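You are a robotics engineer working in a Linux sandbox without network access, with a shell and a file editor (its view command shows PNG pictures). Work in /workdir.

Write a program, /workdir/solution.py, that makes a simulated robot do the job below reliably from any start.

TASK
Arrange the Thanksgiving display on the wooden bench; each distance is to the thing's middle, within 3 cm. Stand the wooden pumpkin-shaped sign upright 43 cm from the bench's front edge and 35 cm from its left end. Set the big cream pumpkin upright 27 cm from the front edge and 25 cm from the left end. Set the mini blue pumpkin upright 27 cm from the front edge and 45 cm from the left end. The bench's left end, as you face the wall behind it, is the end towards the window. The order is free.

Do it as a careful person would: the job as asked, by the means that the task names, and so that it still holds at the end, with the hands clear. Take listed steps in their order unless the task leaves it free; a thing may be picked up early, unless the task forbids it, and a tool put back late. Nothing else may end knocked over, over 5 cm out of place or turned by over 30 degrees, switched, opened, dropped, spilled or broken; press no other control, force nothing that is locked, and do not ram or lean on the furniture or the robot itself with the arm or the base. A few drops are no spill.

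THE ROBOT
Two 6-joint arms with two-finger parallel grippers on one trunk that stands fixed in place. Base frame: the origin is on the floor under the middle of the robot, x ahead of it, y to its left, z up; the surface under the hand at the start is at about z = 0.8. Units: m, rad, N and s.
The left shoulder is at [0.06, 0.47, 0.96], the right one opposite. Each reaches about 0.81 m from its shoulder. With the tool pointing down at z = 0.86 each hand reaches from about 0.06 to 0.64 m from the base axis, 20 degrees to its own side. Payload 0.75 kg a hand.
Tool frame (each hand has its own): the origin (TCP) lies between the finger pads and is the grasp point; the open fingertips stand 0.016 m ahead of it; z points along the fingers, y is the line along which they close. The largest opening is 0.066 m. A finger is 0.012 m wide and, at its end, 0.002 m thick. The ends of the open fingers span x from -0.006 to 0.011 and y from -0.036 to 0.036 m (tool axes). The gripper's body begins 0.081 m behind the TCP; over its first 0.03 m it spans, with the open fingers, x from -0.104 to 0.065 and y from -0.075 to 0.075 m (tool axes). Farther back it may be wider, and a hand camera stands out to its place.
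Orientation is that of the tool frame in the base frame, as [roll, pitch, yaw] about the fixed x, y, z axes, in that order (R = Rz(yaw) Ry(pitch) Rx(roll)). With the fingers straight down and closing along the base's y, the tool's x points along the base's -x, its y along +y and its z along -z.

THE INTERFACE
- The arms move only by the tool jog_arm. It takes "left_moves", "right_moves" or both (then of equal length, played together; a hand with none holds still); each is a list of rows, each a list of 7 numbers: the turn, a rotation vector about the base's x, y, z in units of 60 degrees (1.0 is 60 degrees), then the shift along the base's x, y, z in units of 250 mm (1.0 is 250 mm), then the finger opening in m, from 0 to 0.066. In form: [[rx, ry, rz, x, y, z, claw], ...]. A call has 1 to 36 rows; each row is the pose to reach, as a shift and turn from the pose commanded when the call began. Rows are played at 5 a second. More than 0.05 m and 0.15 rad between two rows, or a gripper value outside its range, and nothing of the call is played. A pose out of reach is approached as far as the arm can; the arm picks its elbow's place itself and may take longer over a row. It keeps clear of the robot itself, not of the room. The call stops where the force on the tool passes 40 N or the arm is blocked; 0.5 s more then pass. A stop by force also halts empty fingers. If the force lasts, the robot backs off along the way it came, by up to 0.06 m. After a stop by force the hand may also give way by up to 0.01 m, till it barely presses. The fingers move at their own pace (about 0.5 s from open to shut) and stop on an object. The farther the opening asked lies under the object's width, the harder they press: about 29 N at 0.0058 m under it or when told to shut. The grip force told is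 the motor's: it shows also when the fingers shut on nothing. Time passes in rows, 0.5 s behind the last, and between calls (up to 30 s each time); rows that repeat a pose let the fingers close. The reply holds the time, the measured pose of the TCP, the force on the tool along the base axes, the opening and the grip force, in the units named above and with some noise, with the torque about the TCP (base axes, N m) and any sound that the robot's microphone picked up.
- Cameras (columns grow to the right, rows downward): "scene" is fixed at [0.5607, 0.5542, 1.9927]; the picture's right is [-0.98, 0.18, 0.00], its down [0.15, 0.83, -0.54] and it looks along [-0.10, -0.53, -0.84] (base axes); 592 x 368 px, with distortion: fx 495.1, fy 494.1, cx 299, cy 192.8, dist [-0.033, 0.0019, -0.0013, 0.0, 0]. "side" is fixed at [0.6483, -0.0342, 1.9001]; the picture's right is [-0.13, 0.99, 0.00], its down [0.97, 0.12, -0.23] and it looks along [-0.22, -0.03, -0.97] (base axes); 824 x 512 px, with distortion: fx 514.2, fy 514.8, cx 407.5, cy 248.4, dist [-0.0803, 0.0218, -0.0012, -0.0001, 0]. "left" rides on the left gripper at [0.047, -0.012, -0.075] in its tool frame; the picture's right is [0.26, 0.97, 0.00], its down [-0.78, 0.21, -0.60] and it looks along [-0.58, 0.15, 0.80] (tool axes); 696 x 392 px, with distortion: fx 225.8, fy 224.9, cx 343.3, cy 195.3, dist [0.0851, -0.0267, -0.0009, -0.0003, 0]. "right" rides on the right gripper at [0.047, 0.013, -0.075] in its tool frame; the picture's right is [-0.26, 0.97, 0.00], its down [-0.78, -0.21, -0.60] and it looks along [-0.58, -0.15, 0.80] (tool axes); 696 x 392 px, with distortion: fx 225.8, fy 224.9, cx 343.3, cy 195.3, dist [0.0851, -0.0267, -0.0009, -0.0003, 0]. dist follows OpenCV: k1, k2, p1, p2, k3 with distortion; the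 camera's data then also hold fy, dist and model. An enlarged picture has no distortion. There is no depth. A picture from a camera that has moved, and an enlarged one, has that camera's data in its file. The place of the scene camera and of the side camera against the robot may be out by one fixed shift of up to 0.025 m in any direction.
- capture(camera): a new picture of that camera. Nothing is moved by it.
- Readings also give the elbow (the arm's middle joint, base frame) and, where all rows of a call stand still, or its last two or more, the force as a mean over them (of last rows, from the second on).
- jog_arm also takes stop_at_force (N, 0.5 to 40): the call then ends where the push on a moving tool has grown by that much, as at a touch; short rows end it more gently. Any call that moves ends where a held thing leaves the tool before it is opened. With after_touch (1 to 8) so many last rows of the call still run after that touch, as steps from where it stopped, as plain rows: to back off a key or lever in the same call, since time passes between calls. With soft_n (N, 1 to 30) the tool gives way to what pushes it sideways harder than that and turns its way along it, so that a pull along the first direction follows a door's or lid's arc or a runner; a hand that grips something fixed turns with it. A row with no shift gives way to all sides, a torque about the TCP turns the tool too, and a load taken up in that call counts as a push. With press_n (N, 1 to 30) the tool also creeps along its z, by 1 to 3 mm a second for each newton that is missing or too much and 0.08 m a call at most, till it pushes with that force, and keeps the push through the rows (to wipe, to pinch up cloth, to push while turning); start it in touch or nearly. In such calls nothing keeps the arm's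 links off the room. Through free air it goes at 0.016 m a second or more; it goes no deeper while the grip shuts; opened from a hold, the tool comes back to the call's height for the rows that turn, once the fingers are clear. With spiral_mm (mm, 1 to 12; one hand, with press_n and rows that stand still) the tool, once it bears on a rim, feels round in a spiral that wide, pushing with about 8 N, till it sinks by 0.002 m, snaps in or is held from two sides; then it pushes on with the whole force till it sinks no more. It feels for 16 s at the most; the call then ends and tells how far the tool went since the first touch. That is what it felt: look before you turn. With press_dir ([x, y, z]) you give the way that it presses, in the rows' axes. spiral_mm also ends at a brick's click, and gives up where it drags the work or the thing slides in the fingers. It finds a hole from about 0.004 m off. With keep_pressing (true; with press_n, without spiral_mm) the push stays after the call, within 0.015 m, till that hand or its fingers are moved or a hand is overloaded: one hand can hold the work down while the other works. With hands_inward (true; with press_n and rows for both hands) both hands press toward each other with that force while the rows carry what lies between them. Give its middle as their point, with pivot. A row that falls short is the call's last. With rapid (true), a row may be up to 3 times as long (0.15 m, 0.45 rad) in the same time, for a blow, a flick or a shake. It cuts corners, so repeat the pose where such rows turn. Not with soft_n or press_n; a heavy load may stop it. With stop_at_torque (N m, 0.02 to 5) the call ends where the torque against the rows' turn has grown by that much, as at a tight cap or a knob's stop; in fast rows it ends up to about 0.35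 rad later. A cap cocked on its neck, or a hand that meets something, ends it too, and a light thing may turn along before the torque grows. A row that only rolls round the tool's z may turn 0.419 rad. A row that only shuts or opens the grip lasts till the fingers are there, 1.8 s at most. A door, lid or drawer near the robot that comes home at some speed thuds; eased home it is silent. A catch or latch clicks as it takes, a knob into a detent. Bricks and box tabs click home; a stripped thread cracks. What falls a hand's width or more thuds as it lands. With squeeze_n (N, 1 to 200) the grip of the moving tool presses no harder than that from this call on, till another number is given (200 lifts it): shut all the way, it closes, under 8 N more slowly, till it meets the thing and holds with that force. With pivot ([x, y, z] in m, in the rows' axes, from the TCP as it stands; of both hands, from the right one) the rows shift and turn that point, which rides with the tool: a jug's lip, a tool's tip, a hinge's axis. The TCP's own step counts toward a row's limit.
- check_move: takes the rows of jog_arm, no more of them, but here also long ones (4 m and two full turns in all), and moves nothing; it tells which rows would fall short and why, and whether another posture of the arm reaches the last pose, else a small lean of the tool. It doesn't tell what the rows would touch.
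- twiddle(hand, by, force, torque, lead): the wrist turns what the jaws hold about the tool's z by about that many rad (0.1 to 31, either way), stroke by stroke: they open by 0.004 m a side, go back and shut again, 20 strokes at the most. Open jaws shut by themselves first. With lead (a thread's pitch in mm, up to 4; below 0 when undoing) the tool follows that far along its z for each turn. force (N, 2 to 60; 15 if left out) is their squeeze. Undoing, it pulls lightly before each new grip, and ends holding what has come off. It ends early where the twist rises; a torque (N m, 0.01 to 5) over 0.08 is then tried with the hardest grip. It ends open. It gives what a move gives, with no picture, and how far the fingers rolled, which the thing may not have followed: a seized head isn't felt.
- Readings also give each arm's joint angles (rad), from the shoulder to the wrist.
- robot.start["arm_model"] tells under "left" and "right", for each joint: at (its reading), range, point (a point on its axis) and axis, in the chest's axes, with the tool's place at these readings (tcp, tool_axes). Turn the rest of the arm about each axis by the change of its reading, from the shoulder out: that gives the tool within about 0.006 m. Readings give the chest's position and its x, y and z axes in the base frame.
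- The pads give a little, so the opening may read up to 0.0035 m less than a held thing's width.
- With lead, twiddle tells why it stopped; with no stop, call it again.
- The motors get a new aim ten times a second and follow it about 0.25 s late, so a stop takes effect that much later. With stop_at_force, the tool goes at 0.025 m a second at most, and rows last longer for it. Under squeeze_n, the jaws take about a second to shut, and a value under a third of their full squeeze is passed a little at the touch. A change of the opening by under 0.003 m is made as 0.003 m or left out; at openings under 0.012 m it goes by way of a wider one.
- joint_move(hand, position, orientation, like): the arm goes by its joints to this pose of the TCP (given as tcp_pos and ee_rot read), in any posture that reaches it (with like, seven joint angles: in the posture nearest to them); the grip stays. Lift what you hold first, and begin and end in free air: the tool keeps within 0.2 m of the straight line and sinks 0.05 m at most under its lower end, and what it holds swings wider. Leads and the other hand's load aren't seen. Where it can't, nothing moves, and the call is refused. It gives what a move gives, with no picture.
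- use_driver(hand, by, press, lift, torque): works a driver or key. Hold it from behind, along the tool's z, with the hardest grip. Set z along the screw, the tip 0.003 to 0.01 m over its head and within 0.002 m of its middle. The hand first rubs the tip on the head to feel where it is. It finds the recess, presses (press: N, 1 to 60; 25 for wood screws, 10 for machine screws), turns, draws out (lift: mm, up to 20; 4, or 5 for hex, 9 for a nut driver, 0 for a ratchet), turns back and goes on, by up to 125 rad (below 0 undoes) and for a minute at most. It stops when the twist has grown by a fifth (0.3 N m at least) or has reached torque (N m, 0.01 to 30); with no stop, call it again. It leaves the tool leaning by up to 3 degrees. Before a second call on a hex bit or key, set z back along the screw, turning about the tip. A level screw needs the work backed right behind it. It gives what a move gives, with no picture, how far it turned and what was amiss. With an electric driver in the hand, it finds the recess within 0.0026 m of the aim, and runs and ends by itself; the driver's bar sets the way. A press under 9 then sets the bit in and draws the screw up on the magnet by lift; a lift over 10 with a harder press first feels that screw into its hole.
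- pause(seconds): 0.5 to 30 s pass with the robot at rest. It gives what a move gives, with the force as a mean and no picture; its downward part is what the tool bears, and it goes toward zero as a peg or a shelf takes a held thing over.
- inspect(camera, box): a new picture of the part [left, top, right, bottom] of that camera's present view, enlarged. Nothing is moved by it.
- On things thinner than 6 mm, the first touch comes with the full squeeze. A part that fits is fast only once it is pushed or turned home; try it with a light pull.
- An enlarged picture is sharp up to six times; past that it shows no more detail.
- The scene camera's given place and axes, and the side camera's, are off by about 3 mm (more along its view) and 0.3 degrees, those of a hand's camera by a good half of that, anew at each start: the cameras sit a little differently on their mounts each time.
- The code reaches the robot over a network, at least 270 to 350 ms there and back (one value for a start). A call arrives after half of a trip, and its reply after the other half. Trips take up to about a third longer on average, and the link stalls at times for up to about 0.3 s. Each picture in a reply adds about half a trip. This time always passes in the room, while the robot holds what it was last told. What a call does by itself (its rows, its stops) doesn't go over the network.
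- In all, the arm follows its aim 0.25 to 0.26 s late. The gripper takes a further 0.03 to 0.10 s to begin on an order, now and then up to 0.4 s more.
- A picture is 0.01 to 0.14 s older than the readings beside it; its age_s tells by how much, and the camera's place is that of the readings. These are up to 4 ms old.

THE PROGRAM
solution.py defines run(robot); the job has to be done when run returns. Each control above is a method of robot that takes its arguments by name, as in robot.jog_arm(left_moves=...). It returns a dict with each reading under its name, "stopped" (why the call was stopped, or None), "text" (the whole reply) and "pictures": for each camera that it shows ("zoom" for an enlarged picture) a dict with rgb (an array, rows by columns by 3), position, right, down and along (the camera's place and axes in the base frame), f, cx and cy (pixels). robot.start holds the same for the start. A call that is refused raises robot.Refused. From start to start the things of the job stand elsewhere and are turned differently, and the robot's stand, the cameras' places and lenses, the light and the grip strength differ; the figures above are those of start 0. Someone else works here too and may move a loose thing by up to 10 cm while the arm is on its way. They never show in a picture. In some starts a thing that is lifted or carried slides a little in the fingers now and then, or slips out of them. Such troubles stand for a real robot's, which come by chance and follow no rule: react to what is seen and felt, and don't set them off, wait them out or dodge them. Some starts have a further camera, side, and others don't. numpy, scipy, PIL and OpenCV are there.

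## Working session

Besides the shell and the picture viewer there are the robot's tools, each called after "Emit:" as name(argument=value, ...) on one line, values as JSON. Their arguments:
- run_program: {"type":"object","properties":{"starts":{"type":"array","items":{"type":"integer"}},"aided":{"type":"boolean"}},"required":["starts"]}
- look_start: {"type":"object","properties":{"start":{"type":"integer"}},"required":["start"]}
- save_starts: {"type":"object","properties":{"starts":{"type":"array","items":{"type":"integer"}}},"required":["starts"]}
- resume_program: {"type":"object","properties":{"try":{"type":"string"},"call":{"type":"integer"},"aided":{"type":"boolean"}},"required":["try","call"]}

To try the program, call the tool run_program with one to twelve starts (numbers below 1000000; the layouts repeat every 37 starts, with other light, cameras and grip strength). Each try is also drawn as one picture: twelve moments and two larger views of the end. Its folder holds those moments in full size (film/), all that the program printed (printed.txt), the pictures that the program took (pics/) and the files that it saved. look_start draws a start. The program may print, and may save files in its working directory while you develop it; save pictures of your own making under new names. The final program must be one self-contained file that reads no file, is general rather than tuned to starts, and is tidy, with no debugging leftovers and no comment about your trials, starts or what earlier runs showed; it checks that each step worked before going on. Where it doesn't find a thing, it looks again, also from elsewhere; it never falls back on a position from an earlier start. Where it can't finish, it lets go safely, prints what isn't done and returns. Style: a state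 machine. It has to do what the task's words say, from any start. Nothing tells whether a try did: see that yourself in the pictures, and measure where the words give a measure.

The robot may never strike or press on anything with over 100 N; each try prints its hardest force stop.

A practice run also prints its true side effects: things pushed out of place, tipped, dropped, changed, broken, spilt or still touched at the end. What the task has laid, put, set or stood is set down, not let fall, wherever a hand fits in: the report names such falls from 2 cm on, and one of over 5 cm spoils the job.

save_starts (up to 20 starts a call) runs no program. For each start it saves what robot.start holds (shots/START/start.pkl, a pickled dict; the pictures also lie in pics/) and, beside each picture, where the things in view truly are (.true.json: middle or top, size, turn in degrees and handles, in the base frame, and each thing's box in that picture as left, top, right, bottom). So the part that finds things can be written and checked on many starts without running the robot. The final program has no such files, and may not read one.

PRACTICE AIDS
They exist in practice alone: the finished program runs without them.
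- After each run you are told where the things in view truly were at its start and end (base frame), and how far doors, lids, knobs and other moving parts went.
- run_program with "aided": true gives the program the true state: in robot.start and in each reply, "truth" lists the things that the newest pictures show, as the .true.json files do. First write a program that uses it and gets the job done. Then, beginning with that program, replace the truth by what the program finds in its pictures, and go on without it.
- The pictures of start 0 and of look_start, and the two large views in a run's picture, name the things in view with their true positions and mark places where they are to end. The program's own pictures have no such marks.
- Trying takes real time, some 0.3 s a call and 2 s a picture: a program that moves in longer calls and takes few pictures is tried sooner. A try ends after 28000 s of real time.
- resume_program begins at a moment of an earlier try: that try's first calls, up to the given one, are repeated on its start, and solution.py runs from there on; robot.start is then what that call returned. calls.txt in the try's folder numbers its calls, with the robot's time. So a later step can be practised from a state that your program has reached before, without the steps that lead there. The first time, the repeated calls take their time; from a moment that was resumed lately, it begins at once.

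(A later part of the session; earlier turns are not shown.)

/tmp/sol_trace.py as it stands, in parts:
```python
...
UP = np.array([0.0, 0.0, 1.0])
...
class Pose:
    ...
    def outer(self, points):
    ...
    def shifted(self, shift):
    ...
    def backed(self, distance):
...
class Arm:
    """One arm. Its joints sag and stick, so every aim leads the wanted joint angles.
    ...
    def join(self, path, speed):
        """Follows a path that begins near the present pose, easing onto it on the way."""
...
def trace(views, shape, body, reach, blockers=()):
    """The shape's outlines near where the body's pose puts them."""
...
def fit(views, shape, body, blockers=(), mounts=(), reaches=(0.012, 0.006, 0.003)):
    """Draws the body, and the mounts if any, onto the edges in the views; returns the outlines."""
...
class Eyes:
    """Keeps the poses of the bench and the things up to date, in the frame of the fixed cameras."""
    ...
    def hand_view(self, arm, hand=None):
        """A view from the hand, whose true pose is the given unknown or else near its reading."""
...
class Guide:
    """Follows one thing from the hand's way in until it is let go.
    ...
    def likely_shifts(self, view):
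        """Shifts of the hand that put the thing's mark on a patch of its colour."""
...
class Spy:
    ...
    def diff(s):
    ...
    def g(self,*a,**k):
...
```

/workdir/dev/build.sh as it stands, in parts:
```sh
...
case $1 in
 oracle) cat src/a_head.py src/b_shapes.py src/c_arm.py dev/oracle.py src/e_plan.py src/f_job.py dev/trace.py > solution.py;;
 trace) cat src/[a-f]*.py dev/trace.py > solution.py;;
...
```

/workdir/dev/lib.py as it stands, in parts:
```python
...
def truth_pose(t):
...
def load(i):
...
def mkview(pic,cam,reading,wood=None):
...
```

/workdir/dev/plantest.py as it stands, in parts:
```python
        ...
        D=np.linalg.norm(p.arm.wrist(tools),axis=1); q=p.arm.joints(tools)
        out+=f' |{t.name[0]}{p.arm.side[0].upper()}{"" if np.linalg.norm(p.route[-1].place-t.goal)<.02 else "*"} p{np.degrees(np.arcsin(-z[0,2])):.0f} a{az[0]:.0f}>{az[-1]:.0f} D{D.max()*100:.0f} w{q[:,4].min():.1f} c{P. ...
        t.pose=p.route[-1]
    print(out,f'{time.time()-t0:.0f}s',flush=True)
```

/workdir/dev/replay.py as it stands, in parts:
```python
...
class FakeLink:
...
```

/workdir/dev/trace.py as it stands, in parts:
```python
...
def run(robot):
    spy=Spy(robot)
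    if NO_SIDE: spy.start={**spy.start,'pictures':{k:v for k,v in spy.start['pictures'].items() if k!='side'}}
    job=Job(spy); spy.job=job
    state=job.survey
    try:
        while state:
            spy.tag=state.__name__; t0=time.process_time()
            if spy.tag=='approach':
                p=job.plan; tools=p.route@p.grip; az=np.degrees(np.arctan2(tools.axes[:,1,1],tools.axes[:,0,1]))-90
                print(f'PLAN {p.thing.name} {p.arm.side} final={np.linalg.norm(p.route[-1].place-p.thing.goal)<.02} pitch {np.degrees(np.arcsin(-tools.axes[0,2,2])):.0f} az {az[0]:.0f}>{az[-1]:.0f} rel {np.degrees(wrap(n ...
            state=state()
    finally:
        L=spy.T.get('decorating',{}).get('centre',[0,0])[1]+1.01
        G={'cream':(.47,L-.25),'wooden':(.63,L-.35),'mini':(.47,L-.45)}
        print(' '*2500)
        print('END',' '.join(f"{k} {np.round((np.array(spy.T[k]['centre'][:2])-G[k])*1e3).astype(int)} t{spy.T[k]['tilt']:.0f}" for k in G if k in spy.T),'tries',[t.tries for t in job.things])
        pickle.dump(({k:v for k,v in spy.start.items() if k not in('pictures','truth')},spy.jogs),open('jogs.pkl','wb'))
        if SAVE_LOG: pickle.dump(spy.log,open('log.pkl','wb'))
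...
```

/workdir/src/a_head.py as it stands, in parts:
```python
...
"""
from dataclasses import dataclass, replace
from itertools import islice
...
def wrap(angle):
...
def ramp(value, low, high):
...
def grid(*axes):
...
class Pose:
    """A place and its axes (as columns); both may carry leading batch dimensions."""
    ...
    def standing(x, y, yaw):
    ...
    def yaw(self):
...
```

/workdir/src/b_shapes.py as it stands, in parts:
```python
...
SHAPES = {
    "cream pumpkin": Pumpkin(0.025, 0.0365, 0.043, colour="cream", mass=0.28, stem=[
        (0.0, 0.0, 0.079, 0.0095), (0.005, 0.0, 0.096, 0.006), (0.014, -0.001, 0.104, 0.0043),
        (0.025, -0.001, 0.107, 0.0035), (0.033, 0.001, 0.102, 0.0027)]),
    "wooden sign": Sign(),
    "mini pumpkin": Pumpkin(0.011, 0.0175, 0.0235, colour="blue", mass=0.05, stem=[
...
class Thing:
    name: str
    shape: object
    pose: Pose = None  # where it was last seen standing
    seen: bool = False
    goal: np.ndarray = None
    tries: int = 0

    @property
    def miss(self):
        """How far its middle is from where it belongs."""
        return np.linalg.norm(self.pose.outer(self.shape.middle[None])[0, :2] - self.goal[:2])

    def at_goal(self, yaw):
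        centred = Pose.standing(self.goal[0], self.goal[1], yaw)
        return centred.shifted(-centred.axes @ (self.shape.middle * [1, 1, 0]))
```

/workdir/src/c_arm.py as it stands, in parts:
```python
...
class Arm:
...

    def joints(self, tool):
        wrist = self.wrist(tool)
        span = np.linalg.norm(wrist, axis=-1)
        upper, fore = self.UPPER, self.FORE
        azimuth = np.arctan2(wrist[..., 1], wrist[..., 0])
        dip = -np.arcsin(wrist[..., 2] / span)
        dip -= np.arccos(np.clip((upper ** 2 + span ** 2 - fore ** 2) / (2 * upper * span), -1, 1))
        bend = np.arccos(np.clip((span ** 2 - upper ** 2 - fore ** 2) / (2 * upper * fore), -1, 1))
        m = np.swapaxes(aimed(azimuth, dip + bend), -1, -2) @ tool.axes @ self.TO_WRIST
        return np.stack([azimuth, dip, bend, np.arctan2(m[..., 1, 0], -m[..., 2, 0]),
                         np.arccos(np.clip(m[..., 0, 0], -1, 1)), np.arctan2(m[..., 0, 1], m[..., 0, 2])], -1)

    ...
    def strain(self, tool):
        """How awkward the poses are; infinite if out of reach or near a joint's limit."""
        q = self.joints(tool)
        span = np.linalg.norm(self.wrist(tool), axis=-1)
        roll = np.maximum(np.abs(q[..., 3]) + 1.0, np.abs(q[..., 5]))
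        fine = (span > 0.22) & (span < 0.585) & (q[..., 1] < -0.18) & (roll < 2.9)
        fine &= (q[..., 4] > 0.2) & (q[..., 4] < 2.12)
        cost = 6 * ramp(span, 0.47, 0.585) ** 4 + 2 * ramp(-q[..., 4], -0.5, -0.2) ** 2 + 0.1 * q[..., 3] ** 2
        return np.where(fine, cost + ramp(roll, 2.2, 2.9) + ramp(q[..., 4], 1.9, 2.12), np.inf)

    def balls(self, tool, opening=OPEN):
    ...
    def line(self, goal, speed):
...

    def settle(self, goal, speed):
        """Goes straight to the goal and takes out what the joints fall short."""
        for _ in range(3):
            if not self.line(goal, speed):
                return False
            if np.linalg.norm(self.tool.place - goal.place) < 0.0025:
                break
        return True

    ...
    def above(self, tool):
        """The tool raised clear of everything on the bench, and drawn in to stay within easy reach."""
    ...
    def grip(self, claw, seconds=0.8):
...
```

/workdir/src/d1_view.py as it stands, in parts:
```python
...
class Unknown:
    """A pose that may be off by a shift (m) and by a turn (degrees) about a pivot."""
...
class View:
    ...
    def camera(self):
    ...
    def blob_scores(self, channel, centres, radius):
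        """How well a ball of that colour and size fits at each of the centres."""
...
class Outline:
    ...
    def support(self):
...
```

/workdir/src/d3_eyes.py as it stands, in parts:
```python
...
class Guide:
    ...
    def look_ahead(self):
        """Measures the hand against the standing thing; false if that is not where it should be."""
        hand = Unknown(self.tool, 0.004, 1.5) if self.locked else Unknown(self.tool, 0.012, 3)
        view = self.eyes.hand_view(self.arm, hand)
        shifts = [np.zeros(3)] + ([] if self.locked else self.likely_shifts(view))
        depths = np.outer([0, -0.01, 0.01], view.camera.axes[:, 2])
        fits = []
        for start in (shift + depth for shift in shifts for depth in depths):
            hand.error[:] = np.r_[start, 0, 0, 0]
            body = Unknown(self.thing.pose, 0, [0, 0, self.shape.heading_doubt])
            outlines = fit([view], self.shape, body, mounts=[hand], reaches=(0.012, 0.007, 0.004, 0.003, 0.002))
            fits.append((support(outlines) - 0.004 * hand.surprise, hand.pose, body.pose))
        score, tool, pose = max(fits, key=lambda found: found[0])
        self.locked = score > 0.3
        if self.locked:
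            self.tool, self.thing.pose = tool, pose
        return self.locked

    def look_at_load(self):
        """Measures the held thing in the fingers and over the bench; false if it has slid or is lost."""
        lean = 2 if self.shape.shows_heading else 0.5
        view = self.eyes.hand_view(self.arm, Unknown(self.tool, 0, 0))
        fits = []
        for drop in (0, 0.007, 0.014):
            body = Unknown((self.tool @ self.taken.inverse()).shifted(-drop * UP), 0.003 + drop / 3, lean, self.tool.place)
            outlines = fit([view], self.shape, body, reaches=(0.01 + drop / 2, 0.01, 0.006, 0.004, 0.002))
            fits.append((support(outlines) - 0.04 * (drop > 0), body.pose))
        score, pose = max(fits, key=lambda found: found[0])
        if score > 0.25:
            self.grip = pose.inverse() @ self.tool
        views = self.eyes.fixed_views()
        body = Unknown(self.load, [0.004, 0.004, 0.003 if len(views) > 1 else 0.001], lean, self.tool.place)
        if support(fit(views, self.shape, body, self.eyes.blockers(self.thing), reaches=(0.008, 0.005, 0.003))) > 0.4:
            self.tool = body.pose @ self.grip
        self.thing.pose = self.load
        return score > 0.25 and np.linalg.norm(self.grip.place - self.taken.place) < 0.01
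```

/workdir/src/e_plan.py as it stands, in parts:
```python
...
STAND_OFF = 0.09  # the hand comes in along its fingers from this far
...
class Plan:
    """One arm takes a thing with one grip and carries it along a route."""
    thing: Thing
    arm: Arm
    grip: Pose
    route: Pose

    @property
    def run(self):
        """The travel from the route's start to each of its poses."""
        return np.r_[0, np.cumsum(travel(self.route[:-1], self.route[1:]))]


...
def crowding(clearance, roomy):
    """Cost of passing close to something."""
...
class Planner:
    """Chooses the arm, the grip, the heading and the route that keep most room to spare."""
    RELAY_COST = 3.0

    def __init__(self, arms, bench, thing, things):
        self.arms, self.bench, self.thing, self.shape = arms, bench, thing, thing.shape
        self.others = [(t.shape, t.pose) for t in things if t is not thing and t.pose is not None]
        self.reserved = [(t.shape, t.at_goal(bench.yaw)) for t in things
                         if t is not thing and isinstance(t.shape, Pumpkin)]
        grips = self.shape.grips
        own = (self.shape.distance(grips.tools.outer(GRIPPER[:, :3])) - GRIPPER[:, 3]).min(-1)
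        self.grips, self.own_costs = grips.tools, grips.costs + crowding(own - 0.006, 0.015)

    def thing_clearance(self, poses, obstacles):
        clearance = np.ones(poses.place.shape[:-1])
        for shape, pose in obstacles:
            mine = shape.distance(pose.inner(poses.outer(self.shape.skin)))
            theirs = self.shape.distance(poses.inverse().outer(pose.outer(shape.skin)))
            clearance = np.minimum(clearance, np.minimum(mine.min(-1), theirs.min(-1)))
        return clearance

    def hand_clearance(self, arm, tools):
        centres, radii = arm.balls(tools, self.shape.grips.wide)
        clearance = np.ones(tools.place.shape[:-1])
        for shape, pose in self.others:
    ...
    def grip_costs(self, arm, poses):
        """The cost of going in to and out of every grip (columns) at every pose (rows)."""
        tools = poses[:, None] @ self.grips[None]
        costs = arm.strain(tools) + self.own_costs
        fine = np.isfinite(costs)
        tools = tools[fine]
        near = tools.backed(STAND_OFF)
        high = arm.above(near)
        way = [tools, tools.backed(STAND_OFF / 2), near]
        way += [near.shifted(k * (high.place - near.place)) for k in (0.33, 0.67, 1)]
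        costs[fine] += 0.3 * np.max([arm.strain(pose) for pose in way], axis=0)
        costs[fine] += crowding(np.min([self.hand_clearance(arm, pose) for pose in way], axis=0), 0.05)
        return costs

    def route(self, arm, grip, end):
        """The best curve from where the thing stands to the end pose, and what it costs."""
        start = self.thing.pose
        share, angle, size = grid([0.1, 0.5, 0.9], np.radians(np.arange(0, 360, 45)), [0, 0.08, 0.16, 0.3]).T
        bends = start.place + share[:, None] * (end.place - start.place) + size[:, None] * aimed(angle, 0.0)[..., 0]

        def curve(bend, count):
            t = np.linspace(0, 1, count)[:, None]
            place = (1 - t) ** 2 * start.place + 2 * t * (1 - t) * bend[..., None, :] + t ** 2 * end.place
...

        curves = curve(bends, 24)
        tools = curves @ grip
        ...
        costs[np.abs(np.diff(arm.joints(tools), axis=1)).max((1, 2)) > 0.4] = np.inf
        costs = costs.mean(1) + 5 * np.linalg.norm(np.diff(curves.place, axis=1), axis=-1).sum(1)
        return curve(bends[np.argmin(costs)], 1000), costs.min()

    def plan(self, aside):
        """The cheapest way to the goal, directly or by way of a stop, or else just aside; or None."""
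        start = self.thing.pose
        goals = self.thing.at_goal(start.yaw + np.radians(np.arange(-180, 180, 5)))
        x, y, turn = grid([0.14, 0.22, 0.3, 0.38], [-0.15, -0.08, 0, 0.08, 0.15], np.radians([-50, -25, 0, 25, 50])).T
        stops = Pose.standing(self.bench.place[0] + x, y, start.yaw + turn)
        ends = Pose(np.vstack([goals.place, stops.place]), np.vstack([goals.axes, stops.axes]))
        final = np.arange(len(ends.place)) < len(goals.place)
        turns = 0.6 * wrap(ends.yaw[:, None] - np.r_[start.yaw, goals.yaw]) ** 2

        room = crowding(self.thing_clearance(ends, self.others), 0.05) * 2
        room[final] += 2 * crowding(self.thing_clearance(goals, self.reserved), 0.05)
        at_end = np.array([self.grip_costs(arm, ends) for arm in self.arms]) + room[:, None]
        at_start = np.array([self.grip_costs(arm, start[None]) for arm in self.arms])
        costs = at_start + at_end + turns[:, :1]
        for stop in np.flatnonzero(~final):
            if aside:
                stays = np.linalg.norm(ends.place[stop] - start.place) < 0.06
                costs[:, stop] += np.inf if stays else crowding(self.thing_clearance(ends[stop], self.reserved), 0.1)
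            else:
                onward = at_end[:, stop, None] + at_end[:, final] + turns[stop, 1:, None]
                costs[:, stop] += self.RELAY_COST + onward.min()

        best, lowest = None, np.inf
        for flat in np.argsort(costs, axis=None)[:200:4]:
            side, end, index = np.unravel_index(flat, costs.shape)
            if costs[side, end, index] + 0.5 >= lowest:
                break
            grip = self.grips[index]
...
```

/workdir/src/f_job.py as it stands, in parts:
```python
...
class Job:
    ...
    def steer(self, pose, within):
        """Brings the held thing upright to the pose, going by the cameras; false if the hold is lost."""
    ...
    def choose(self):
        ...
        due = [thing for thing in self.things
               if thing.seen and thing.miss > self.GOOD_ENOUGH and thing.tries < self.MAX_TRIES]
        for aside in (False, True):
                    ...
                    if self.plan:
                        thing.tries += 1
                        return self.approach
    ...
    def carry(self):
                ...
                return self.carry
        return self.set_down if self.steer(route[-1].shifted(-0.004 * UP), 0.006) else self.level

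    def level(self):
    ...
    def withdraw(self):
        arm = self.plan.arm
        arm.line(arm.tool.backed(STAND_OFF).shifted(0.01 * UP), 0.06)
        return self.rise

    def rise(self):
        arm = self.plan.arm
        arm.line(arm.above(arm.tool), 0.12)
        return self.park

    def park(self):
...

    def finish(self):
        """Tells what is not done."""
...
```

```bash
cd /workdir && python3 - <<'E'
p='src/e_plan.py'; s=open(p).read()
s=s.replace('''        self.grips, self.own_costs = grips.tools, grips.costs + crowding(own - 0.006, 0.015)
''','''        self.grips, self.own_costs = grips.tools, grips.costs + crowding(own - 0.006, 0.015)

    def setbacks(self, arm):
        """Cost of each grip for being like one with which this arm did not get through."""
        angles = [Rotation.from_matrix(self.grips.axes @ plan.grip.axes.T).magnitude()
                  for plan in self.thing.failed if plan.arm is arm]
        return sum(0.5 + np.exp(-(angle / 0.25) ** 2) for angle in angles)

    def drawing_in(self, first, second):
        """Cost of shortening a long arm's span under a heavy load: its friction then reads as a collision."""
        shortening = np.maximum(first, 0.49) - np.maximum(second, 0.49)
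        return 250 * ramp(self.shape.mass, 0.3, 0.5) * np.maximum(shortening, 0)
''')
s=s.replace("costs = arm.strain(tools) + self.own_costs\n","costs = arm.strain(tools) + self.own_costs + self.setbacks(arm) / 2\n")
s=s.replace('''        costs = costs.mean(1) + 5 * np.linalg.norm(np.diff(curves.place, axis=1), axis=-1).sum(1)
''','''        costs = costs.mean(1) + 5 * np.linalg.norm(np.diff(curves.place, axis=1), axis=-1).sum(1)
        spans = arm.span(tools)
        costs += self.drawing_in(spans[:, :-1], spans[:, 1:]).sum(1) - self.drawing_in(spans[:, 0], spans[:, -1])
''')
a=s.index("    def plan(self, aside):"); b=s.index("        best, lowest = None")
s=s[:a]+'''    def plan(self, aside):
        """The cheapest way to the goal, directly or by way of a stop, or else just aside; or None."""
        start = self.thing.pose
        goals = self.thing.at_goal(start.yaw + np.radians(np.arange(-180, 180, 5)))
        x, y, turn = self.STOPS[np.hypot(*(self.STOPS[:, :2] - start.place[:2]).T) > 0.05].T
        stops = Pose.standing(x, y, start.yaw + turn)
        ends = Pose(np.vstack([goals.place, stops.place]), np.vstack([goals.axes, stops.axes]))
        final = np.arange(len(ends.place)) < len(goals.place)
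        turns = 0.6 * wrap(ends.yaw[:, None] - np.r_[start.yaw, goals.yaw]) ** 2

        # These tables run over arms, end poses and grips.
        room = crowding(self.thing_clearance(ends, self.others), 0.05) * 2
        room[final] += 2 * crowding(self.thing_clearance(goals, self.reserved), 0.05)
        at_end = np.array([self.grip_costs(arm, ends) for arm in self.arms]) + room[:, None]
        at_start = np.array([self.grip_costs(arm, start[None]) for arm in self.arms])
        spans = np.array([arm.span(ends[:, None] @ self.grips[None]) for arm in self.arms])
        first_spans = np.array([arm.span(start @ self.grips) for arm in self.arms])[:, None]
        costs = at_start + at_end + turns[:, :1] + self.drawing_in(first_spans, spans)
        for stop in np.flatnonzero(~final):
            if aside:
                costs[:, stop] += crowding(self.thing_clearance(ends[stop], self.reserved), 0.1)
            else:
                onward = at_end[:, stop, None] + at_end[:, final] + turns[stop, 1:, None]
                onward += self.drawing_in(spans[:, stop, None], spans[:, final])
                costs[:, stop] += self.RELAY_COST * (1 + self.thing.moves) + onward.min()

'''+s[b:]
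s=s.replace('''    RELAY_COST = 3.0
''','''    RELAY_COST = 3.0
    # Places (x, y) where a thing may be set down in between, with the turn that it is given.
    STOPS = grid(np.arange(0.34, 0.63, 0.055), np.arange(-0.15, 0.16, 0.05), np.radians([-50, -25, 0, 15, 30, 50]))
''')
open(p,'w').write(s)
p='src/b_shapes.py'; s=open(p).read()
s=s.replace('''    tries: int = 0
''','''    moves: int = 0  # plans that were carried through
    failed: list = field(default_factory=list)  # plans that were not
''')
open(p,'w').write(s)
p='src/a_head.py'; s=open(p).read()
s=s.replace("import dataclass, replace","import dataclass, field, replace")
open(p,'w').write(s)
p='src/c_arm.py'; s=open(p).read()
s=s.replace('''    def joints(self, tool):
        wrist = self.wrist(tool)
        span = np.linalg.norm(wrist, axis=-1)
''','''    def span(self, tool):
        return np.linalg.norm(self.wrist(tool), axis=-1)

    def joints(self, tool):
        wrist, span = self.wrist(tool), self.span(tool)
''')
s=s.replace('''        q = self.joints(tool)
        span = np.linalg.norm(self.wrist(tool), axis=-1)
''','''        q, span = self.joints(tool), self.span(tool)
''')
open(p,'w').write(s)
p='dev/plantest.py'; s=open(p).read()
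s=s.replace("""f' y{np.degrees(p.route[-1].yaw):.0f}' if""","""f' y{np.degrees(p.route[-1].yaw):.0f} ({p.route[0].place[0]*100:.0f},{p.route[0].place[1]*100:.0f})>({p.route[-1].place[0]*100:.0f},{p.route[-1].place[1]*100:.0f}) D{D[0]*1e3:.0f}>{D[-1]*1e3:.0f} in{np.maximum(-np.diff(np.maximum(D,.49)),0).sum()*1e3:.0f}' if""")
s=s.replace("t.pose=p.route[-1]","t.pose=p.route[-1]; t.moves+=1")
open(p,'w').write(s)
E
(python3 dev/plantest.py 0 18 > /tmp/p1.txt 2>&1 & python3 dev/plantest.py 18 37 > /tmp/p2.txt 2>&1; wait); cat /tmp/p1.txt /tmp/p2.txt | sed -e 's/|c[^|]*//g' -e 's/|m[^|]* \([0-9]*s\)$/\1/' -e 's/|m[^|]*//g'
```

```text
0 L0.37 |wR* p38 a21>36 D52 w0.4 c47/125 y15 (65,-26)>(50,0) D498>525 in0 |wL p20 a-25>-25 D55 w0.4 c45/86 y15 (50,0)>(63,3) D501>551 in0 20s
1 L0.47 |wR* p32 a20>20 D53 w0.5 c103/192 y0 (64,-15)>(50,0) D517>532 in0 |wL p32 a-33>-18 D53 w0.6 c46/126 y15 (50,0)>(63,13) D516>527 in0 18s
2 L0.37 |wR* p32 a45>60 D54 w0.4 c41/130 y15 (65,-16)>(56,0) D515>537 in0 |wL p20 a-25>-25 D55 w0.4 c46/86 y15 (56,0)>(63,3) D531>551 in0 11s
3 L0.32 |wR p32 a-33>27 D56 w0.4 c35/154 y60 (43,-25)>(62,-2) D396>563 in0 19s
4 L0.32 |wR p26 a-42>18 D55 w0.4 c96/136 y60 (64,-39)>(62,-2) D488>554 in0 21s
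5 L0.32 |wR p32 a-33>32 D56 w0.4 c70/174 y65 (63,-41)>(62,-2) D456>562 in0 20s
6 L0.42 |wR* p38 a7>7 D48 w0.6 c51/182 y0 (61,-24)>(40,-5) D482>477 in0 |wL p26 a-42>-27 D53 w0.4 c46/115 y15 (40,-5)>(63,8) D478>531 in0 24s
7 L0.32 |wR p32 a-33>32 D56 w0.4 c80/174 y65 (59,-38)>(62,-2) D435>563 in0 22s
8 L0.37 |wR* p44 a8>23 D49 w0.8 c34/163 y15 (44,-17)>(45,-5) D423>486 in0 |wL p20 a-25>-25 D55 w0.4 c46/105 y15 (45,-5)>(63,3) D518>551 in0 20s
9 L0.32 |wR p32 a20>45 D57 w0.4 c57/140 y25 (56,-14)>(62,-2) D472>570 in0 15s
10 L0.37 |wR* p38 a21>21 D48 w0.5 c45/159 y0 (57,-18)>(45,-5) D465>480 in0 |wL p26 a-42>-32 D56 w0.4 c34/92 y10 (45,-5)>(63,3) D501>558 in0 15s
11 L0.37 |wR* p38 a7>7 D49 w0.4 c52/183 y0 (66,-33)>(40,-10) D489>436 in0 |wL p20 a-40>-25 D55 w0.4 c46/107 y15 (40,-10)>(63,3) D510>552 in0 25s
12 L0.37 |wR* p38 a21>36 D52 w0.5 c46/135 y15 (64,-19)>(50,0) D518>524 in1 |wL p20 a-25>-25 D55 w0.4 c45/100 y15 (50,0)>(63,3) D501>552 in0 13s
13 L0.37 |wR* p44 a8>8 D47 w0.6 c63/197 y0 (61,-30)>(40,-10) D469>449 in0 |wL p20 a-40>-25 D55 w0.4 c46/107 y15 (40,-10)>(63,3) D510>552 in0 24s
14 L0.42 |wR* p32 a33>48 D54 w0.4 c44/135 y15 (59,-5)>(50,5) D530>537 in0 |wL p26 a-27>-27 D53 w0.4 c44/114 y15 (50,5)>(63,8) D474>531 in0 10s
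15 L0.32 |wR p26 a-42>18 D55 w0.4 c62/141 y60 (55,-35)>(62,-2) D430>554 in0 17s
16 L0.37 |wR* p38 a21>36 D46 w0.5 c49/155 y15 (52,-18)>(45,-5) D429>457 in0 |wL p20 a-25>-25 D55 w0.4 c46/85 y15 (45,-5)>(63,3) D519>552 in0 19s
17 L0.37 |wR* p32 a33>33 D52 w0.3 c39/133 y0 (60,-13)>(50,0) D498>516 in0 |wL p26 a-42>-32 D56 w0.3 c34/110 y10 (50,0)>(63,3) D490>558 in0 12s
18 L0.37 |wR p20 a51>61 D58 w0.3 c34/135 y10 (66,-10)>(63,3) D531>583 in0 8s
19 L0.32 |wR p32 a33>48 D57 w0.3 c46/138 y15 (60,-13)>(63,-2) D494>572 in0 10s
20 L0.37 |wR* p38 a7>22 D49 w0.6 c60/163 y15 (58,-18)>(45,-5) D485>470 in0 |wL p20 a-25>-25 D55 w0.4 c46/104 y15 (45,-5)>(63,3) D519>552 in0 17s
21 L0.37 |wR* p44 a8>23 D49 w0.6 c43/163 y15 (54,-25)>(45,-5) D440>487 in0 |wL p20 a-25>-25 D55 w0.4 c46/104 y15 (45,-5)>(63,3) D518>552 in0 22s
22 L0.37 |wR* p38 a21>36 D52 w0.5 c44/116 y15 (58,-14)>(50,0) D498>524 in0 |wL p20 a-25>-25 D55 w0.4 c45/82 y15 (50,0)>(63,3) D501>551 in0 10s
23 L0.37 |wR* p38 a7>7 D48 w0.6 c51/181 y0 (61,-23)>(40,-10) D484>436 in0 |wL p20 a-40>-25 D55 w0.4 c46/106 y15 (40,-10)>(63,3) D510>551 in0 17s
24 L0.47 |wR* p38 a35>50 D52 w0.5 c50/165 y15 (54,-9)>(45,5) D492>525 in0 |wL p32 a-18>-18 D53 w0.6 c46/121 y15 (45,5)>(63,13) D478>527 in0 18s
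25 L0.32 |wR p32 a33>48 D57 w0.4 c46/154 y15 (64,-13)>(63,-2) D520>572 in0 10s
26 L0.37 |wR* p44 a8>23 D49 w0.6 c56/154 y15 (58,-26)>(45,-5) D462>486 in0 |wL p20 a-25>-25 D55 w0.4 c46/85 y15 (45,-5)>(63,3) D519>552 in0 22s
27 L0.32 |wR p32 a-33>32 D56 w0.4 c59/174 y65 (56,-36)>(62,-2) D414>562 in0 21s
28 L0.47 |wR* p38 a21>21 D52 w0.7 c34/175 y0 (48,-8)>(45,0) D476>520 in0 |wL p32 a-33>-18 D53 w0.6 c46/115 y15 (45,0)>(63,13) D488>527 in0 18s
29 L0.37 |wR* p38 a7>7 D50 w0.6 c57/161 y0 (54,-19)>(45,-5) D453>499 in0 |wL p26 a-42>-32 D56 w0.4 c34/110 y10 (45,-5)>(63,3) D501>558 in0 17s
30 L0.37 |wR* p32 a57>72 D54 w0.5 c59/140 y15 (64,-13)>(56,0) D530>544 in0 |wL p20 a-25>-25 D55 w0.4 c46/91 y15 (56,0)>(63,3) D532>552 in0 12s
31 L0.37 |wR* p38 a7>22 D49 w0.6 c43/163 y15 (57,-20)>(45,-5) D467>470 in0 |wL p20 a-25>-25 D55 w0.4 c46/105 y15 (45,-5)>(63,3) D518>552 in0 15s
32 L0.47 |wR* p38 a35>35 D53 w0.5 c63/185 y0 (60,-13)>(50,0) D511>532 in0 |wL p32 a-33>-18 D53 w0.6 c46/118 y15 (50,0)>(63,13) D516>527 in0 15s
33 L0.37 |wR* p38 a21>36 D52 w0.6 c51/121 y15 (63,-16)>(50,0) D524>525 in3 |wL p20 a-25>-25 D55 w0.4 c45/84 y15 (50,0)>(63,3) D501>552 in0 11s
34 L0.42 |wR* p44 a8>8 D49 w0.6 c51/194 y0 (57,-30)>(40,-5) D445>490 in0 |wL p26 a-42>-27 D53 w0.4 c46/94 y15 (40,-5)>(63,8) D477>531 in0 29s
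35 L0.37 |wR p20 a51>61 D58 w0.3 c34/145 y10 (66,-7)>(63,3) D545>583 in0 8s
36 L0.42 |wR* p38 a35>50 D52 w0.4 c62/158 y15 (60,-17)>(50,0) D489>518 in0 |wL p26 a-27>-27 D53 w0.4 c46/96 y15 (50,0)>(63,8) D513>531 in0 16s
```

```bash
cd /workdir/dev && cat > t12.py <<'E'
from lib import *
from replay import FakeLink
import lib
# scores of look_ahead on first looks: with the right pose and with wrong ones
SC=[]; _s=support
rng=np.random.default_rng(0); res={}
for run in sys.argv[1:]:
    L=pickle.load(open(f'/workdir/runs/{run}/log.pkl','rb'))
    link=FakeLink(); link.reading=L[0]['last']; arms={h:Arm(link,h) for h in ('left','right')}
    eyes=Eyes.__new__(Eyes); eyes.link=link; eyes.arms=list(arms.values()); eyes.wood={}; prev=-9; cnt=0
    for e in L:
        if e['cam'] not in eyes.wood: eyes.wood[e['cam']]=mkview(e['pic'],e['cam'],e['last']).wood
        if e['cam'] in arms and e['tag']=='align':
            first=e['n']-prev>4; prev=e['n']
            if not first: continue
            cnt+=1
            if cnt>5: break
            k=e['thing'].split()[0]; link.reading=e['last']; link.pic=e['pic']; arm=arms[e['cam']]
            for j in range(4):
                a=rng.uniform(0,7); off=(j>0)*rng.uniform(.07,.12)*np.array([np.cos(a),np.sin(a),0])
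                th=Thing(e['thing'],SHAPES[e['thing']],truth_pose(e['truth'][k]).shifted(off)); g=Guide(eyes,arm,th,None)
                hand=Unknown(g.tool,.012,3); view=eyes.hand_view(arm,hand); best=(-9,0)
                for s in [np.zeros(3)]+g.likely_shifts(view):
                    for d in np.outer([0,-.01,.01],view.camera.axes[:,2]):
                        hand.error[:]=np.r_[s+d,0,0,0]; body=Unknown(th.pose,0,[0,0,1])
                        ol=fit([view],th.shape,body,mounts=[hand],reaches=(0.012, 0.007, 0.004, 0.003, 0.002))
                        best=max(best,(support(ol)-.004*hand.surprise,hand.surprise))
                res.setdefault((k,j>0),[]).append(best)
for k,v in sorted(res.items()): print(k,' '.join(f'{a:.2f}/{b:.0f}' for a,b in (sorted(v)[::-1][:12] if k[1] else sorted(v)[:12])))
E
python3 t12.py 016_start{0,2,15,19,28,35} 017_start{0,2,5,7,15,35}
```

```text
('cream', False) 0.44/1 0.46/1 0.46/0 0.47/1 0.53/5 0.58/1 0.58/1 0.59/1 0.59/2 0.60/1 0.60/2 0.60/1
('cream', True) 0.23/0 0.23/1 0.19/7 0.18/0 0.16/1 0.14/3 0.14/0 0.14/1 0.12/1 0.11/3 0.11/4 0.10/1
('mini', False) 0.72/0 0.73/0 0.73/0 0.73/1 0.73/0 0.73/0 0.74/1 0.75/1
('mini', True) 0.19/8 0.06/1 0.03/1 0.00/0 0.00/0 0.00/0 0.00/0 0.00/0 0.00/0 0.00/0 0.00/0 0.00/0
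('wooden', False) 0.26/7 0.26/7 0.36/4 0.37/2 0.38/1 0.39/2 0.40/1 0.41/3 0.41/1 0.42/1 0.42/1 0.43/1
('wooden', True) 0.37/2 0.35/14 0.34/1 0.34/15 0.31/17 0.28/1 0.27/2 0.27/8 0.24/3 0.23/1 0.22/19 0.22/1
```

```bash
cd /workdir/dev && sed -i 's/best=max(best,(support(ol)-.004\*hand.surprise,hand.surprise))/best=max(best,(support(ol)-.004*hand.surprise,hand.surprise,view.blob_scores(th.shape.colour,body.pose.outer(th.shape.mark[None]),th.shape.mark_radius)[0]))/; s/f.{a:.2f}\/{b:.0f}. for a,b in/f"{a:.2f}\/{b:.0f}\/{c:.2f}" for a,b,c in/' t12.py && sed -i "s/^for k,v in sorted(res.items()): print(k,.*/for k,v in sorted(res.items()): print(k,' '.join(f'{a:.2f}\/{b:.0f}\/{c:.2f}' for a,b,c in (sorted(v)[::-1][:12] if k[1] else sorted(v)[:22])))/" t12.py && python3 t12.py 016_start{0,2,15,19,28,35} 017_start{0,2,5,7,15,35}
```

```text
('cream', False) 0.44/1/0.69 0.46/1/0.91 0.46/0/0.90 0.47/1/0.86 0.53/5/0.89 0.58/1/0.89 0.58/1/0.88 0.59/1/0.87 0.59/2/0.90 0.60/1/0.67 0.60/2/0.88 0.60/1/0.87 0.61/3/0.88 0.61/3/0.85 0.61/2/0.84 0.61/1/0.85 0.62/1/0.91 0.63/1/0.92 0.63/3/0.85 0.65/2/0.90 0.68/1/0.92 0.69/2/0.90
('cream', True) 0.23/0/-0.30 0.23/1/-0.22 0.19/7/0.51 0.18/0/-0.34 0.16/1/-0.35 0.14/3/-0.10 0.14/0/-0.10 0.14/1/0.11 0.12/1/-0.36 0.11/3/-0.08 0.11/4/-0.04 0.10/1/0.14
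('mini', False) 0.72/0/0.91 0.73/0/0.90 0.73/0/0.90 0.73/1/0.96 0.73/0/0.90 0.73/0/0.91 0.74/1/0.94 0.75/1/0.95
('mini', True) 0.19/8/0.61 0.06/1/-0.08 0.03/1/-0.17 0.00/0/0.00 0.00/0/0.00 0.00/0/0.00 0.00/0/0.00 0.00/0/0.00 0.00/0/0.00 0.00/0/0.00 0.00/0/0.00 0.00/0/0.00
('wooden', False) 0.26/7/0.48 0.26/7/0.48 0.36/4/0.70 0.37/2/0.72 0.38/1/0.65 0.39/2/0.60 0.40/1/0.77 0.41/3/0.60 0.41/1/0.56 0.42/1/0.63 0.42/1/0.55 0.43/1/0.55 0.43/3/0.71 0.43/1/0.61 0.44/1/0.61 0.44/1/0.62 0.45/0/0.64 0.46/1/0.78 0.47/2/0.54 0.49/2/0.54 0.50/1/0.76 0.50/0/0.78
('wooden', True) 0.37/2/-0.10 0.35/14/0.59 0.34/1/0.03 0.34/15/0.59 0.31/17/0.68 0.28/1/0.66 0.27/2/0.42 0.27/8/0.55 0.24/3/0.56 0.23/1/0.00 0.22/19/0.62 0.22/1/0.00
```

```bash
cd /workdir && (python3 dev/sum.py 014; python3 dev/sum.py 016) | grep wooden.*fin | grep -v END| cut -c1-150; awk '/PLAN wooden sign left/{c++} c==1' runs/017_start2/printed.txt | grep -e ahead -e ' load' | cut -c1-130 | head -12; awk '/PLAN wooden sign right/{c++} c==1' runs/017_start5/printed.txt | grep -e ahead -e ' load' | cut -c1-150 | head -12
```

```text
    wooden left fin 32 az -34>-19 rel -33 D 0.524 yaw 14 w22 F24  z 7..20 dz 0..2 tilt 2/1 sup 0.55 0.43 slid 0 n8 
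    wooden right fin 26 az -31>29 rel -31 D 0.555 yaw 60 w16 F22  z 2..15 dz -1..6 tilt 5/3 sup 0.42 0.35 slid 0 n13 
    wooden right fin 32 az -20>40 rel -20 D 0.556 yaw 60 w22 F33  z 4..19 dz 0..3 tilt 1/1 sup 0.48 0.33 slid 0 n11 
    wooden right fin 32 az -20>35 rel -20 D 0.566 yaw 55 w18 F22  z 0..18 dz -2..1 tilt 6/2 sup 0.45 0.36 slid 0 n16  LEVEL FORCE
    wooden left fin 26 az -44>-29 rel -42 D 0.540 yaw 13 w22 F15  z 5..21 dz -1..1 tilt 3/1 sup 0.61 0.47 slid 0 n8 
    wooden right fin 32 az -20>35 rel -20 D 0.559 yaw 55 w22 F29  z 4..14 dz 0..6 tilt 3/1 sup 0.53 0.40 slid 0 n10 
    wooden right fin 20 az 50>55 rel -6 D 0.543 yaw 61 w21 F31  z 0..5 dz -2..1 tilt 2/1 sup 0.51 0.40 slid 0 n9  LEVEL FORCE
    wooden right fin 20 az 25>25 rel 149 D 0.564 yaw -124 w19 F18  z 5..17 dz 0..5 tilt 7/6 sup 0.18 0.14 slid 0 n7  MOVED
    wooden right fin 20 az 43>53 rel -167 D 0.565 yaw -140 w19 F24  z 0..7 dz 4..7 tilt 3/1 sup 0.33 0.61 slid 0 n7  LEVEL FORCE
    wooden right fin 20 az 44>49 rel -167 D 0.559 yaw -144 w19 F22  z 0..2 dz 2..4 tilt 4/1 sup 0.37 0.61 slid 0 n6  LEVEL FORCE
    wooden right fin 20 az 53>53 rel -158 D 0.565 yaw -149 w21 F27  z -1..3 dz 3..4 tilt 5/5 sup 0.30 0.12 slid 0 n5  LEVEL MOVED FORCE
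    wooden right fin 26 az 49>49 rel -6 D 0.550 yaw 56 w22 F33  z 0..7 dz -5..-1 tilt 2/2 sup 0.62 0.37 slid 0 n9  LEVEL FORCE
    wooden right fin 26 az 50>50 rel -6 D 0.550 yaw 56 w22 F14  z 6..28 dz -4..0 tilt 2/1 sup 0.59 0.41 slid 0 n7 
    wooden right fin 20 az 51>51 rel 176 D 0.561 yaw -125 w22 F17  z 1..3 dz -2..0 tilt 2/1 sup 0.22 0.69 slid 0 n7  LEVEL FORCE
    wooden right fin 26 az 49>54 rel -6 D 0.554 yaw 60 w21 F29  z 1..16 dz -2..1 tilt 2/1 sup 0.59 0.43 slid 0 n9  LEVEL FORCE
    wooden left fin 26 az -50>-30 rel -42 D 0.560 yaw 12 w22 F23  z 6..26 dz -2..-1 tilt 3/2 sup 0.55 0.59 slid 0 n8 
    wooden right fin 32 az -7>33 rel -7 D 0.555 yaw 40 w22 F24  z 11..19 dz -2..1 tilt 1/0 sup 0.57 0.48 slid 0 n7 
    wooden left fin 26 az -43>-33 rel -42 D 0.554 yaw 10 w22 F23  z 0..11 dz 0..2 tilt 2/0 sup 0.37 0.56 slid 0 n8  LEVEL FORCE
    wooden left fin 26 az -40>-30 rel -42 D 0.557 yaw 12 w22 F15  z 3..25 dz -4..1 tilt 3/0 sup 0.38 0.53 slid 0 n9 
    wooden left fin 20 az -23>-28 rel -40 D 0.542 yaw 12 w22 F21  z 0..16 dz -2..-0 tilt 2/0 sup 0.40 0.54 slid 0 n8  LEVEL FORCE
    wooden left fin 20 az -25>-25 rel -40 D 0.546 yaw 15 w22 F30  z 0..14 dz -4..-1 tilt 2/1 sup 0.40 0.42 slid 0 n8 
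    wooden right fin 26 az -42>18 rel -42 D 0.557 yaw 60 w19 F25  z 9..15 dz -3..2 tilt 3/2 sup 0.47 0.52 slid 0 n10 
    wooden right fin 32 az 20>35 rel 20 D 0.565 yaw 15 w22 F23  z 0..14 dz -2..1 tilt 1/1 sup 0.44 0.59 slid 0 n7 
    wooden left fin 26 az -42>-22 rel -42 D 0.533 yaw 20 w22 F16  z 3..24 dz -1..1 tilt 3/2 sup 0.39 0.45 slid 0 n8 
    wooden left fin 32 az -82>-42 rel -57 D 0.565 yaw 15 w23 F30  z 7..22 dz -4..-1 tilt 5/1 sup 0.30 0.52 slid 0 n9  LEVEL FORCE
     ahead True 0.39 E [-9 -8  2] [-1.  -0.8  1.5] est-true [-15  -4   0] yaw 0 z -0/0 tilt 0/1 off [ 3.7  6.8 95.8]
     ahead True 0.50 E [-8 -8  1] [-1.3 -0.9  1.9] est-true [-15  -4   0] yaw 0 z -0/0 tilt 0/1 off [ 1.2 -1.  49.7]
     ahead True 0.44 E [-7 -8  1] [-2.1 -0.1  2. ] est-true [-15  -4   0] yaw 0 z -0/0 tilt 0/1 off [-1.3  1.2 23.2]
     ahead True 0.49 E [-8 -8  2] [-2.5 -0.5  1.7] est-true [-15  -4   0] yaw 0 z -0/0 tilt 0/1 off [-0.   0.   2.2]
     load 0.46 0.54 E [-6 -9  0] [-3.3 -1.   1.1] est-true [-14  -3  -1] yaw 1 z 4/5 tilt 2/2 grip [-12   1 223] slid 1 
     load 0.41 0.57 E [-6 -9  0] [-3.5 -1.2  0.8] est-true [-14  -4  -2] yaw 1 z 2/4 tilt 1/1 grip [-11   1 223] slid 1 
     load 0.42 0.59 E [-6 -9  0] [-3.6 -1.   1. ] est-true [-14  -4  -1] yaw 1 z 10/11 tilt 0/0 grip [-11   1 223] slid 0 
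     load 0.47 0.58 E [-6 -9  0] [-3.6 -1.2  1. ] est-true [-14  -3  -1] yaw 1 z 1/2 tilt 1/1 grip [-12   1 223] slid 1 
     load 0.44 0.58 E [-6 -9  0] [-3.8 -1.   0.8] est-true [-14  -4  -2] yaw 1 z -1/1 tilt 1/1 grip [-11   1 223] slid 1 
     load 0.45 0.59 E [-6 -9  0] [-4.  -1.2  0.6] est-true [-14  -4  -2] yaw 2 z -2/0 tilt 1/2 grip [-12   0 223] slid 1 
     load 0.46 0.57 E [-6 -9  0] [-4.4 -1.4  0.5] est-true [-14  -4  -2] yaw 1 z -1/1 tilt 1/1 grip [-12   1 223] slid 1 
     load 0.44 0.59 E [-6 -9 -1] [-4.8 -1.2  0.6] est-true [-15  -4  -1] yaw 1 z 3/4 tilt 1/1 grip [-11   1 223] slid 0 
     ahead True 0.38 E [3 3 0] [-1.8  0.7  2. ] est-true [0 9 0] yaw 0 z -0/0 tilt 0/1 off [-0.4 -5.1 91. ]
     ahead True 0.37 E [ 3  3 -1] [-1.5  0.3  2.3] est-true [0 9 0] yaw 0 z -0/0 tilt 0/1 off [-2.9  1.8 48.6]
     ahead True 0.37 E [ 3  2 -2] [-1.2 -0.2  2.6] est-true [0 9 0] yaw 0 z -0/0 tilt 0/1 off [-0.6  1.5 23.9]
     ahead True 0.40 E [ 3  3 -1] [-1.2  0.1  2.8] est-true [0 9 0] yaw 0 z -0/0 tilt 0/1 off [ 1.4 -0.   0.6]
     load 0.40 0.62 E [ 0  5 -2] [-0.6  0.5  1.1] est-true [ 0  5 -2] yaw 2 z 7/9 tilt 3/3 grip [-11   2 225] slid 3 
     load 0.42 0.62 E [ 1  3 -2] [-2.6 -0.3 -2.6] est-true [-1  6  0] yaw 1 z 16/16 tilt 1/0 grip [-10  -1 224] slid 0 
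     load 0.40 0.64 E [ 1  3 -3] [-2.5 -1.4 -3.7] est-true [-1  7 -1] yaw 2 z 14/15 tilt 0/1 grip [-10  -2 223] slid 2 
     load 0.28 0.59 E [-1  3 -3] [-4.   0.7 -2.3] est-true [-2  7  0] yaw 2 z 10/10 tilt 2/5 grip [ -9  -1 225] slid 2 
     load 0.30 0.62 E [-1  4 -4] [-5.1  1.1 -2.3] est-true [-2  6 -2] yaw 2 z 14/16 tilt 2/4 grip [ -9  -1 225] slid 1 
     load 0.25 0.54 E [-2  4 -4] [-6.4  0.9 -2.2] est-true [-2  6  0] yaw 2 z 14/15 tilt 1/3 grip [ -9  -1 225] slid 1 INSECURE
     load 0.27 0.50 E [ 1  6 -4] [-6.   0.9 -2.6] est-true [-1  7 -2] yaw 2 z 3/5 tilt 3/3 grip [ -9  -1 225] slid 0 
```

```bash
cd /workdir && python3 - <<'E'
p='src/d3_eyes.py'; s=open(p).read()
s=s.replace('''            fits.append((support(outlines) - 0.004 * hand.surprise, hand.pose, body.pose))
        score, tool, pose = max(fits, key=lambda found: found[0])
        self.locked = score > 0.3
''','''            mark = body.pose.outer(self.shape.mark[None])
            coloured = self.locked or view.blob_scores(self.shape.colour, mark, self.shape.mark_radius)[0] > 0.25
            fits.append((coloured * support(outlines) - 0.004 * hand.surprise, hand.pose, body.pose))
        score, tool, pose = max(fits, key=lambda found: found[0])
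        self.locked = score > 0.2
''')
s=s.replace("if score > 0.25:","if score > 0.2:").replace("return score > 0.25 and","return score > 0.2 and")
open(p,'w').write(s)

p='src/b_shapes.py'; s=open(p).read()
s=s.replace('''    moves: int = 0  # plans that were carried through
    failed: list = field(default_factory=list)  # plans that were not
''','''    plans: list = field(default_factory=list)  # all that were begun for it
''')
open(p,'w').write(s)

p='src/e_plan.py'; s=open(p).read()
s=s.replace("for plan in self.thing.failed if plan.arm is arm]","for plan in self.thing.plans if plan.arm is arm and not plan.done]")
s=s.replace("self.RELAY_COST * (1 + self.thing.moves) + onward.min()","self.RELAY_COST * (1 + sum(plan.done for plan in self.thing.plans)) + onward.min()")
s=s.replace("""    route: Pose

""","""    route: Pose
    done: bool = False

""",1)
open(p,'w').write(s)

p='src/c_arm.py'; s=open(p).read()
s=s.replace('''        cost = 6 * ramp(span, 0.47, 0.585) ** 4 + 2 * ramp(-q[..., 4], -0.5, -0.2) ** 2 + 0.1 * q[..., 3] ** 2
        return np.where(fine, cost + ramp(roll, 2.2, 2.9) + ramp(q[..., 4], 1.9, 2.12), np.inf)
''','''        cost = 6 * ramp(span, 0.47, 0.585) ** 4 + 8 * ramp(span, 0.565, 0.585) ** 2 + 0.1 * q[..., 3] ** 2
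        cost += 2 * ramp(-q[..., 4], -0.5, -0.2) ** 2 + ramp(q[..., 4], 1.9, 2.12) + ramp(roll, 2.2, 2.9)
        return np.where(fine, cost, np.inf)
''')
s=s.replace('''    def settle(self, goal, speed):''','''    def retreat(self, goal, speed):
        """Goes straight to a goal in the clear, and on again if friction was taken for a collision."""
        return any(self.line(goal, speed) for _ in range(3))

    def settle(self, goal, speed):''')
open(p,'w').write(s)

p='src/f_job.py'; s=open(p).read()
s=s.replace("thing.tries < self.MAX_TRIES","len(thing.plans) < self.MAX_TRIES").replace("thing.tries += 1","thing.plans.append(self.plan)")
s=s.replace('''        return self.set_down if self.steer(route[-1].shifted(-0.004 * UP), 0.006) else self.level
''','''        plan.done = self.steer(route[-1].shifted(-0.004 * UP), 0.006)
        return self.set_down if plan.done else self.level
''')
s=s.replace('''        arm.line(arm.tool.backed(STAND_OFF).shifted(0.01 * UP), 0.06)
        return self.rise
''','''        return self.rise if arm.retreat(arm.tool.backed(STAND_OFF).shifted(0.01 * UP), 0.06) else self.stuck
''')
s=s.replace('''        arm.line(arm.above(arm.tool), 0.12)
        return self.park
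''','''        return self.park if arm.retreat(arm.above(arm.tool), 0.12) else self.stuck
''')
s=s.replace('''    def finish(self):''','''    def stuck(self):
        """The open hand cannot get away; forcing it would only knock things over."""
        print(f"Not done: the {self.plan.arm.side} hand is blocked near the {self.plan.thing.name}.")
        return self.finish

    def finish(self):''')
open(p,'w').write(s)
for p in('dev/trace.py',):
    s=open(p).read(); s=s.replace("[t.tries for t in job.things]","[len(t.plans) for t in job.things]"); open(p,'w').write(s)
p='dev/plantest.py'; s=open(p).read(); s=s.replace("t.moves+=1","p.done=True; t.plans.append(p)"); open(p,'w').write(s)
E
(for i in 9 18 19; do python3 dev/plantest.py $i $((i+1)); done > /tmp/p1.txt 2>&1 & for i in 25 35 3; do python3 dev/plantest.py $i $((i+1)); done > /tmp/p2.txt 2>&1; wait); cat /tmp/p1.txt /tmp/p2.txt; dev/build.sh trace
```

```text
9 L0.32 |cL p63 a-14>-24 D51 w0.8 c62/101 |wR* p38 a7>37 D51 w0.5 c58/184 y30 (56,-14)>(62,-15) D502>509 in1 |wR p26 a-12>18 D55 w0.4 c98/141 y60 (62,-15)>(62,-2) D517>554 in0 |mR p72 a60>60 D48 w0.5 c41/22 11s
18 L0.37 |cL p63 a-72>-57 D47 w0.6 c127/162 |wR* p20 a51>81 D54 w0.3 c130/229 y30 (66,-10)>(62,-15) D531>532 in3 |wR p20 a-10>45 D57 w0.2 c77/157 y85 (62,-15)>(62,2) D506>567 in0 |mR p72 a42>42 D51 w0.5 c92/56 13s
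19 L0.32 |cL p63 a1>-19 D51 w0.8 c63/110 |wR p32 a20>45 D57 w0.4 c55/133 y25 (60,-13)>(62,-2) D503>569 in0 |mR p54 a-4>6 D44 w0.5 c30/17 13s
25 L0.32 |cL p63 a-51>-51 D49 w0.6 c72/134 |wR p20 a51>66 D56 w0.3 c46/154 y15 (64,-13)>(63,-2) D498>560 in0 |mR p72 a10>0 D49 w0.7 c42/22 11s
35 L0.37 |cL p63 a22>7 D50 w1.0 c105/124 |wR* p20 a51>81 D55 w0.3 c45/146 y30 (66,-7)>(56,0) D545>542 in5 |wL p20 a-21>-31 D55 w0.3 c45/91 y20 (56,0)>(63,3) D543>546 in1 |mR p54 a17>17 D46 w0.5 c36/22 13s
3 L0.32 |cL p63 a-41>-41 D51 w0.7 c77/122 |wR p32 a-33>27 D56 w0.4 c35/154 y60 (43,-25)>(62,-2) D396>563 in0 |mR p72 a89>59 D48 w0.5 c39/21 19s
1486 solution.py
```

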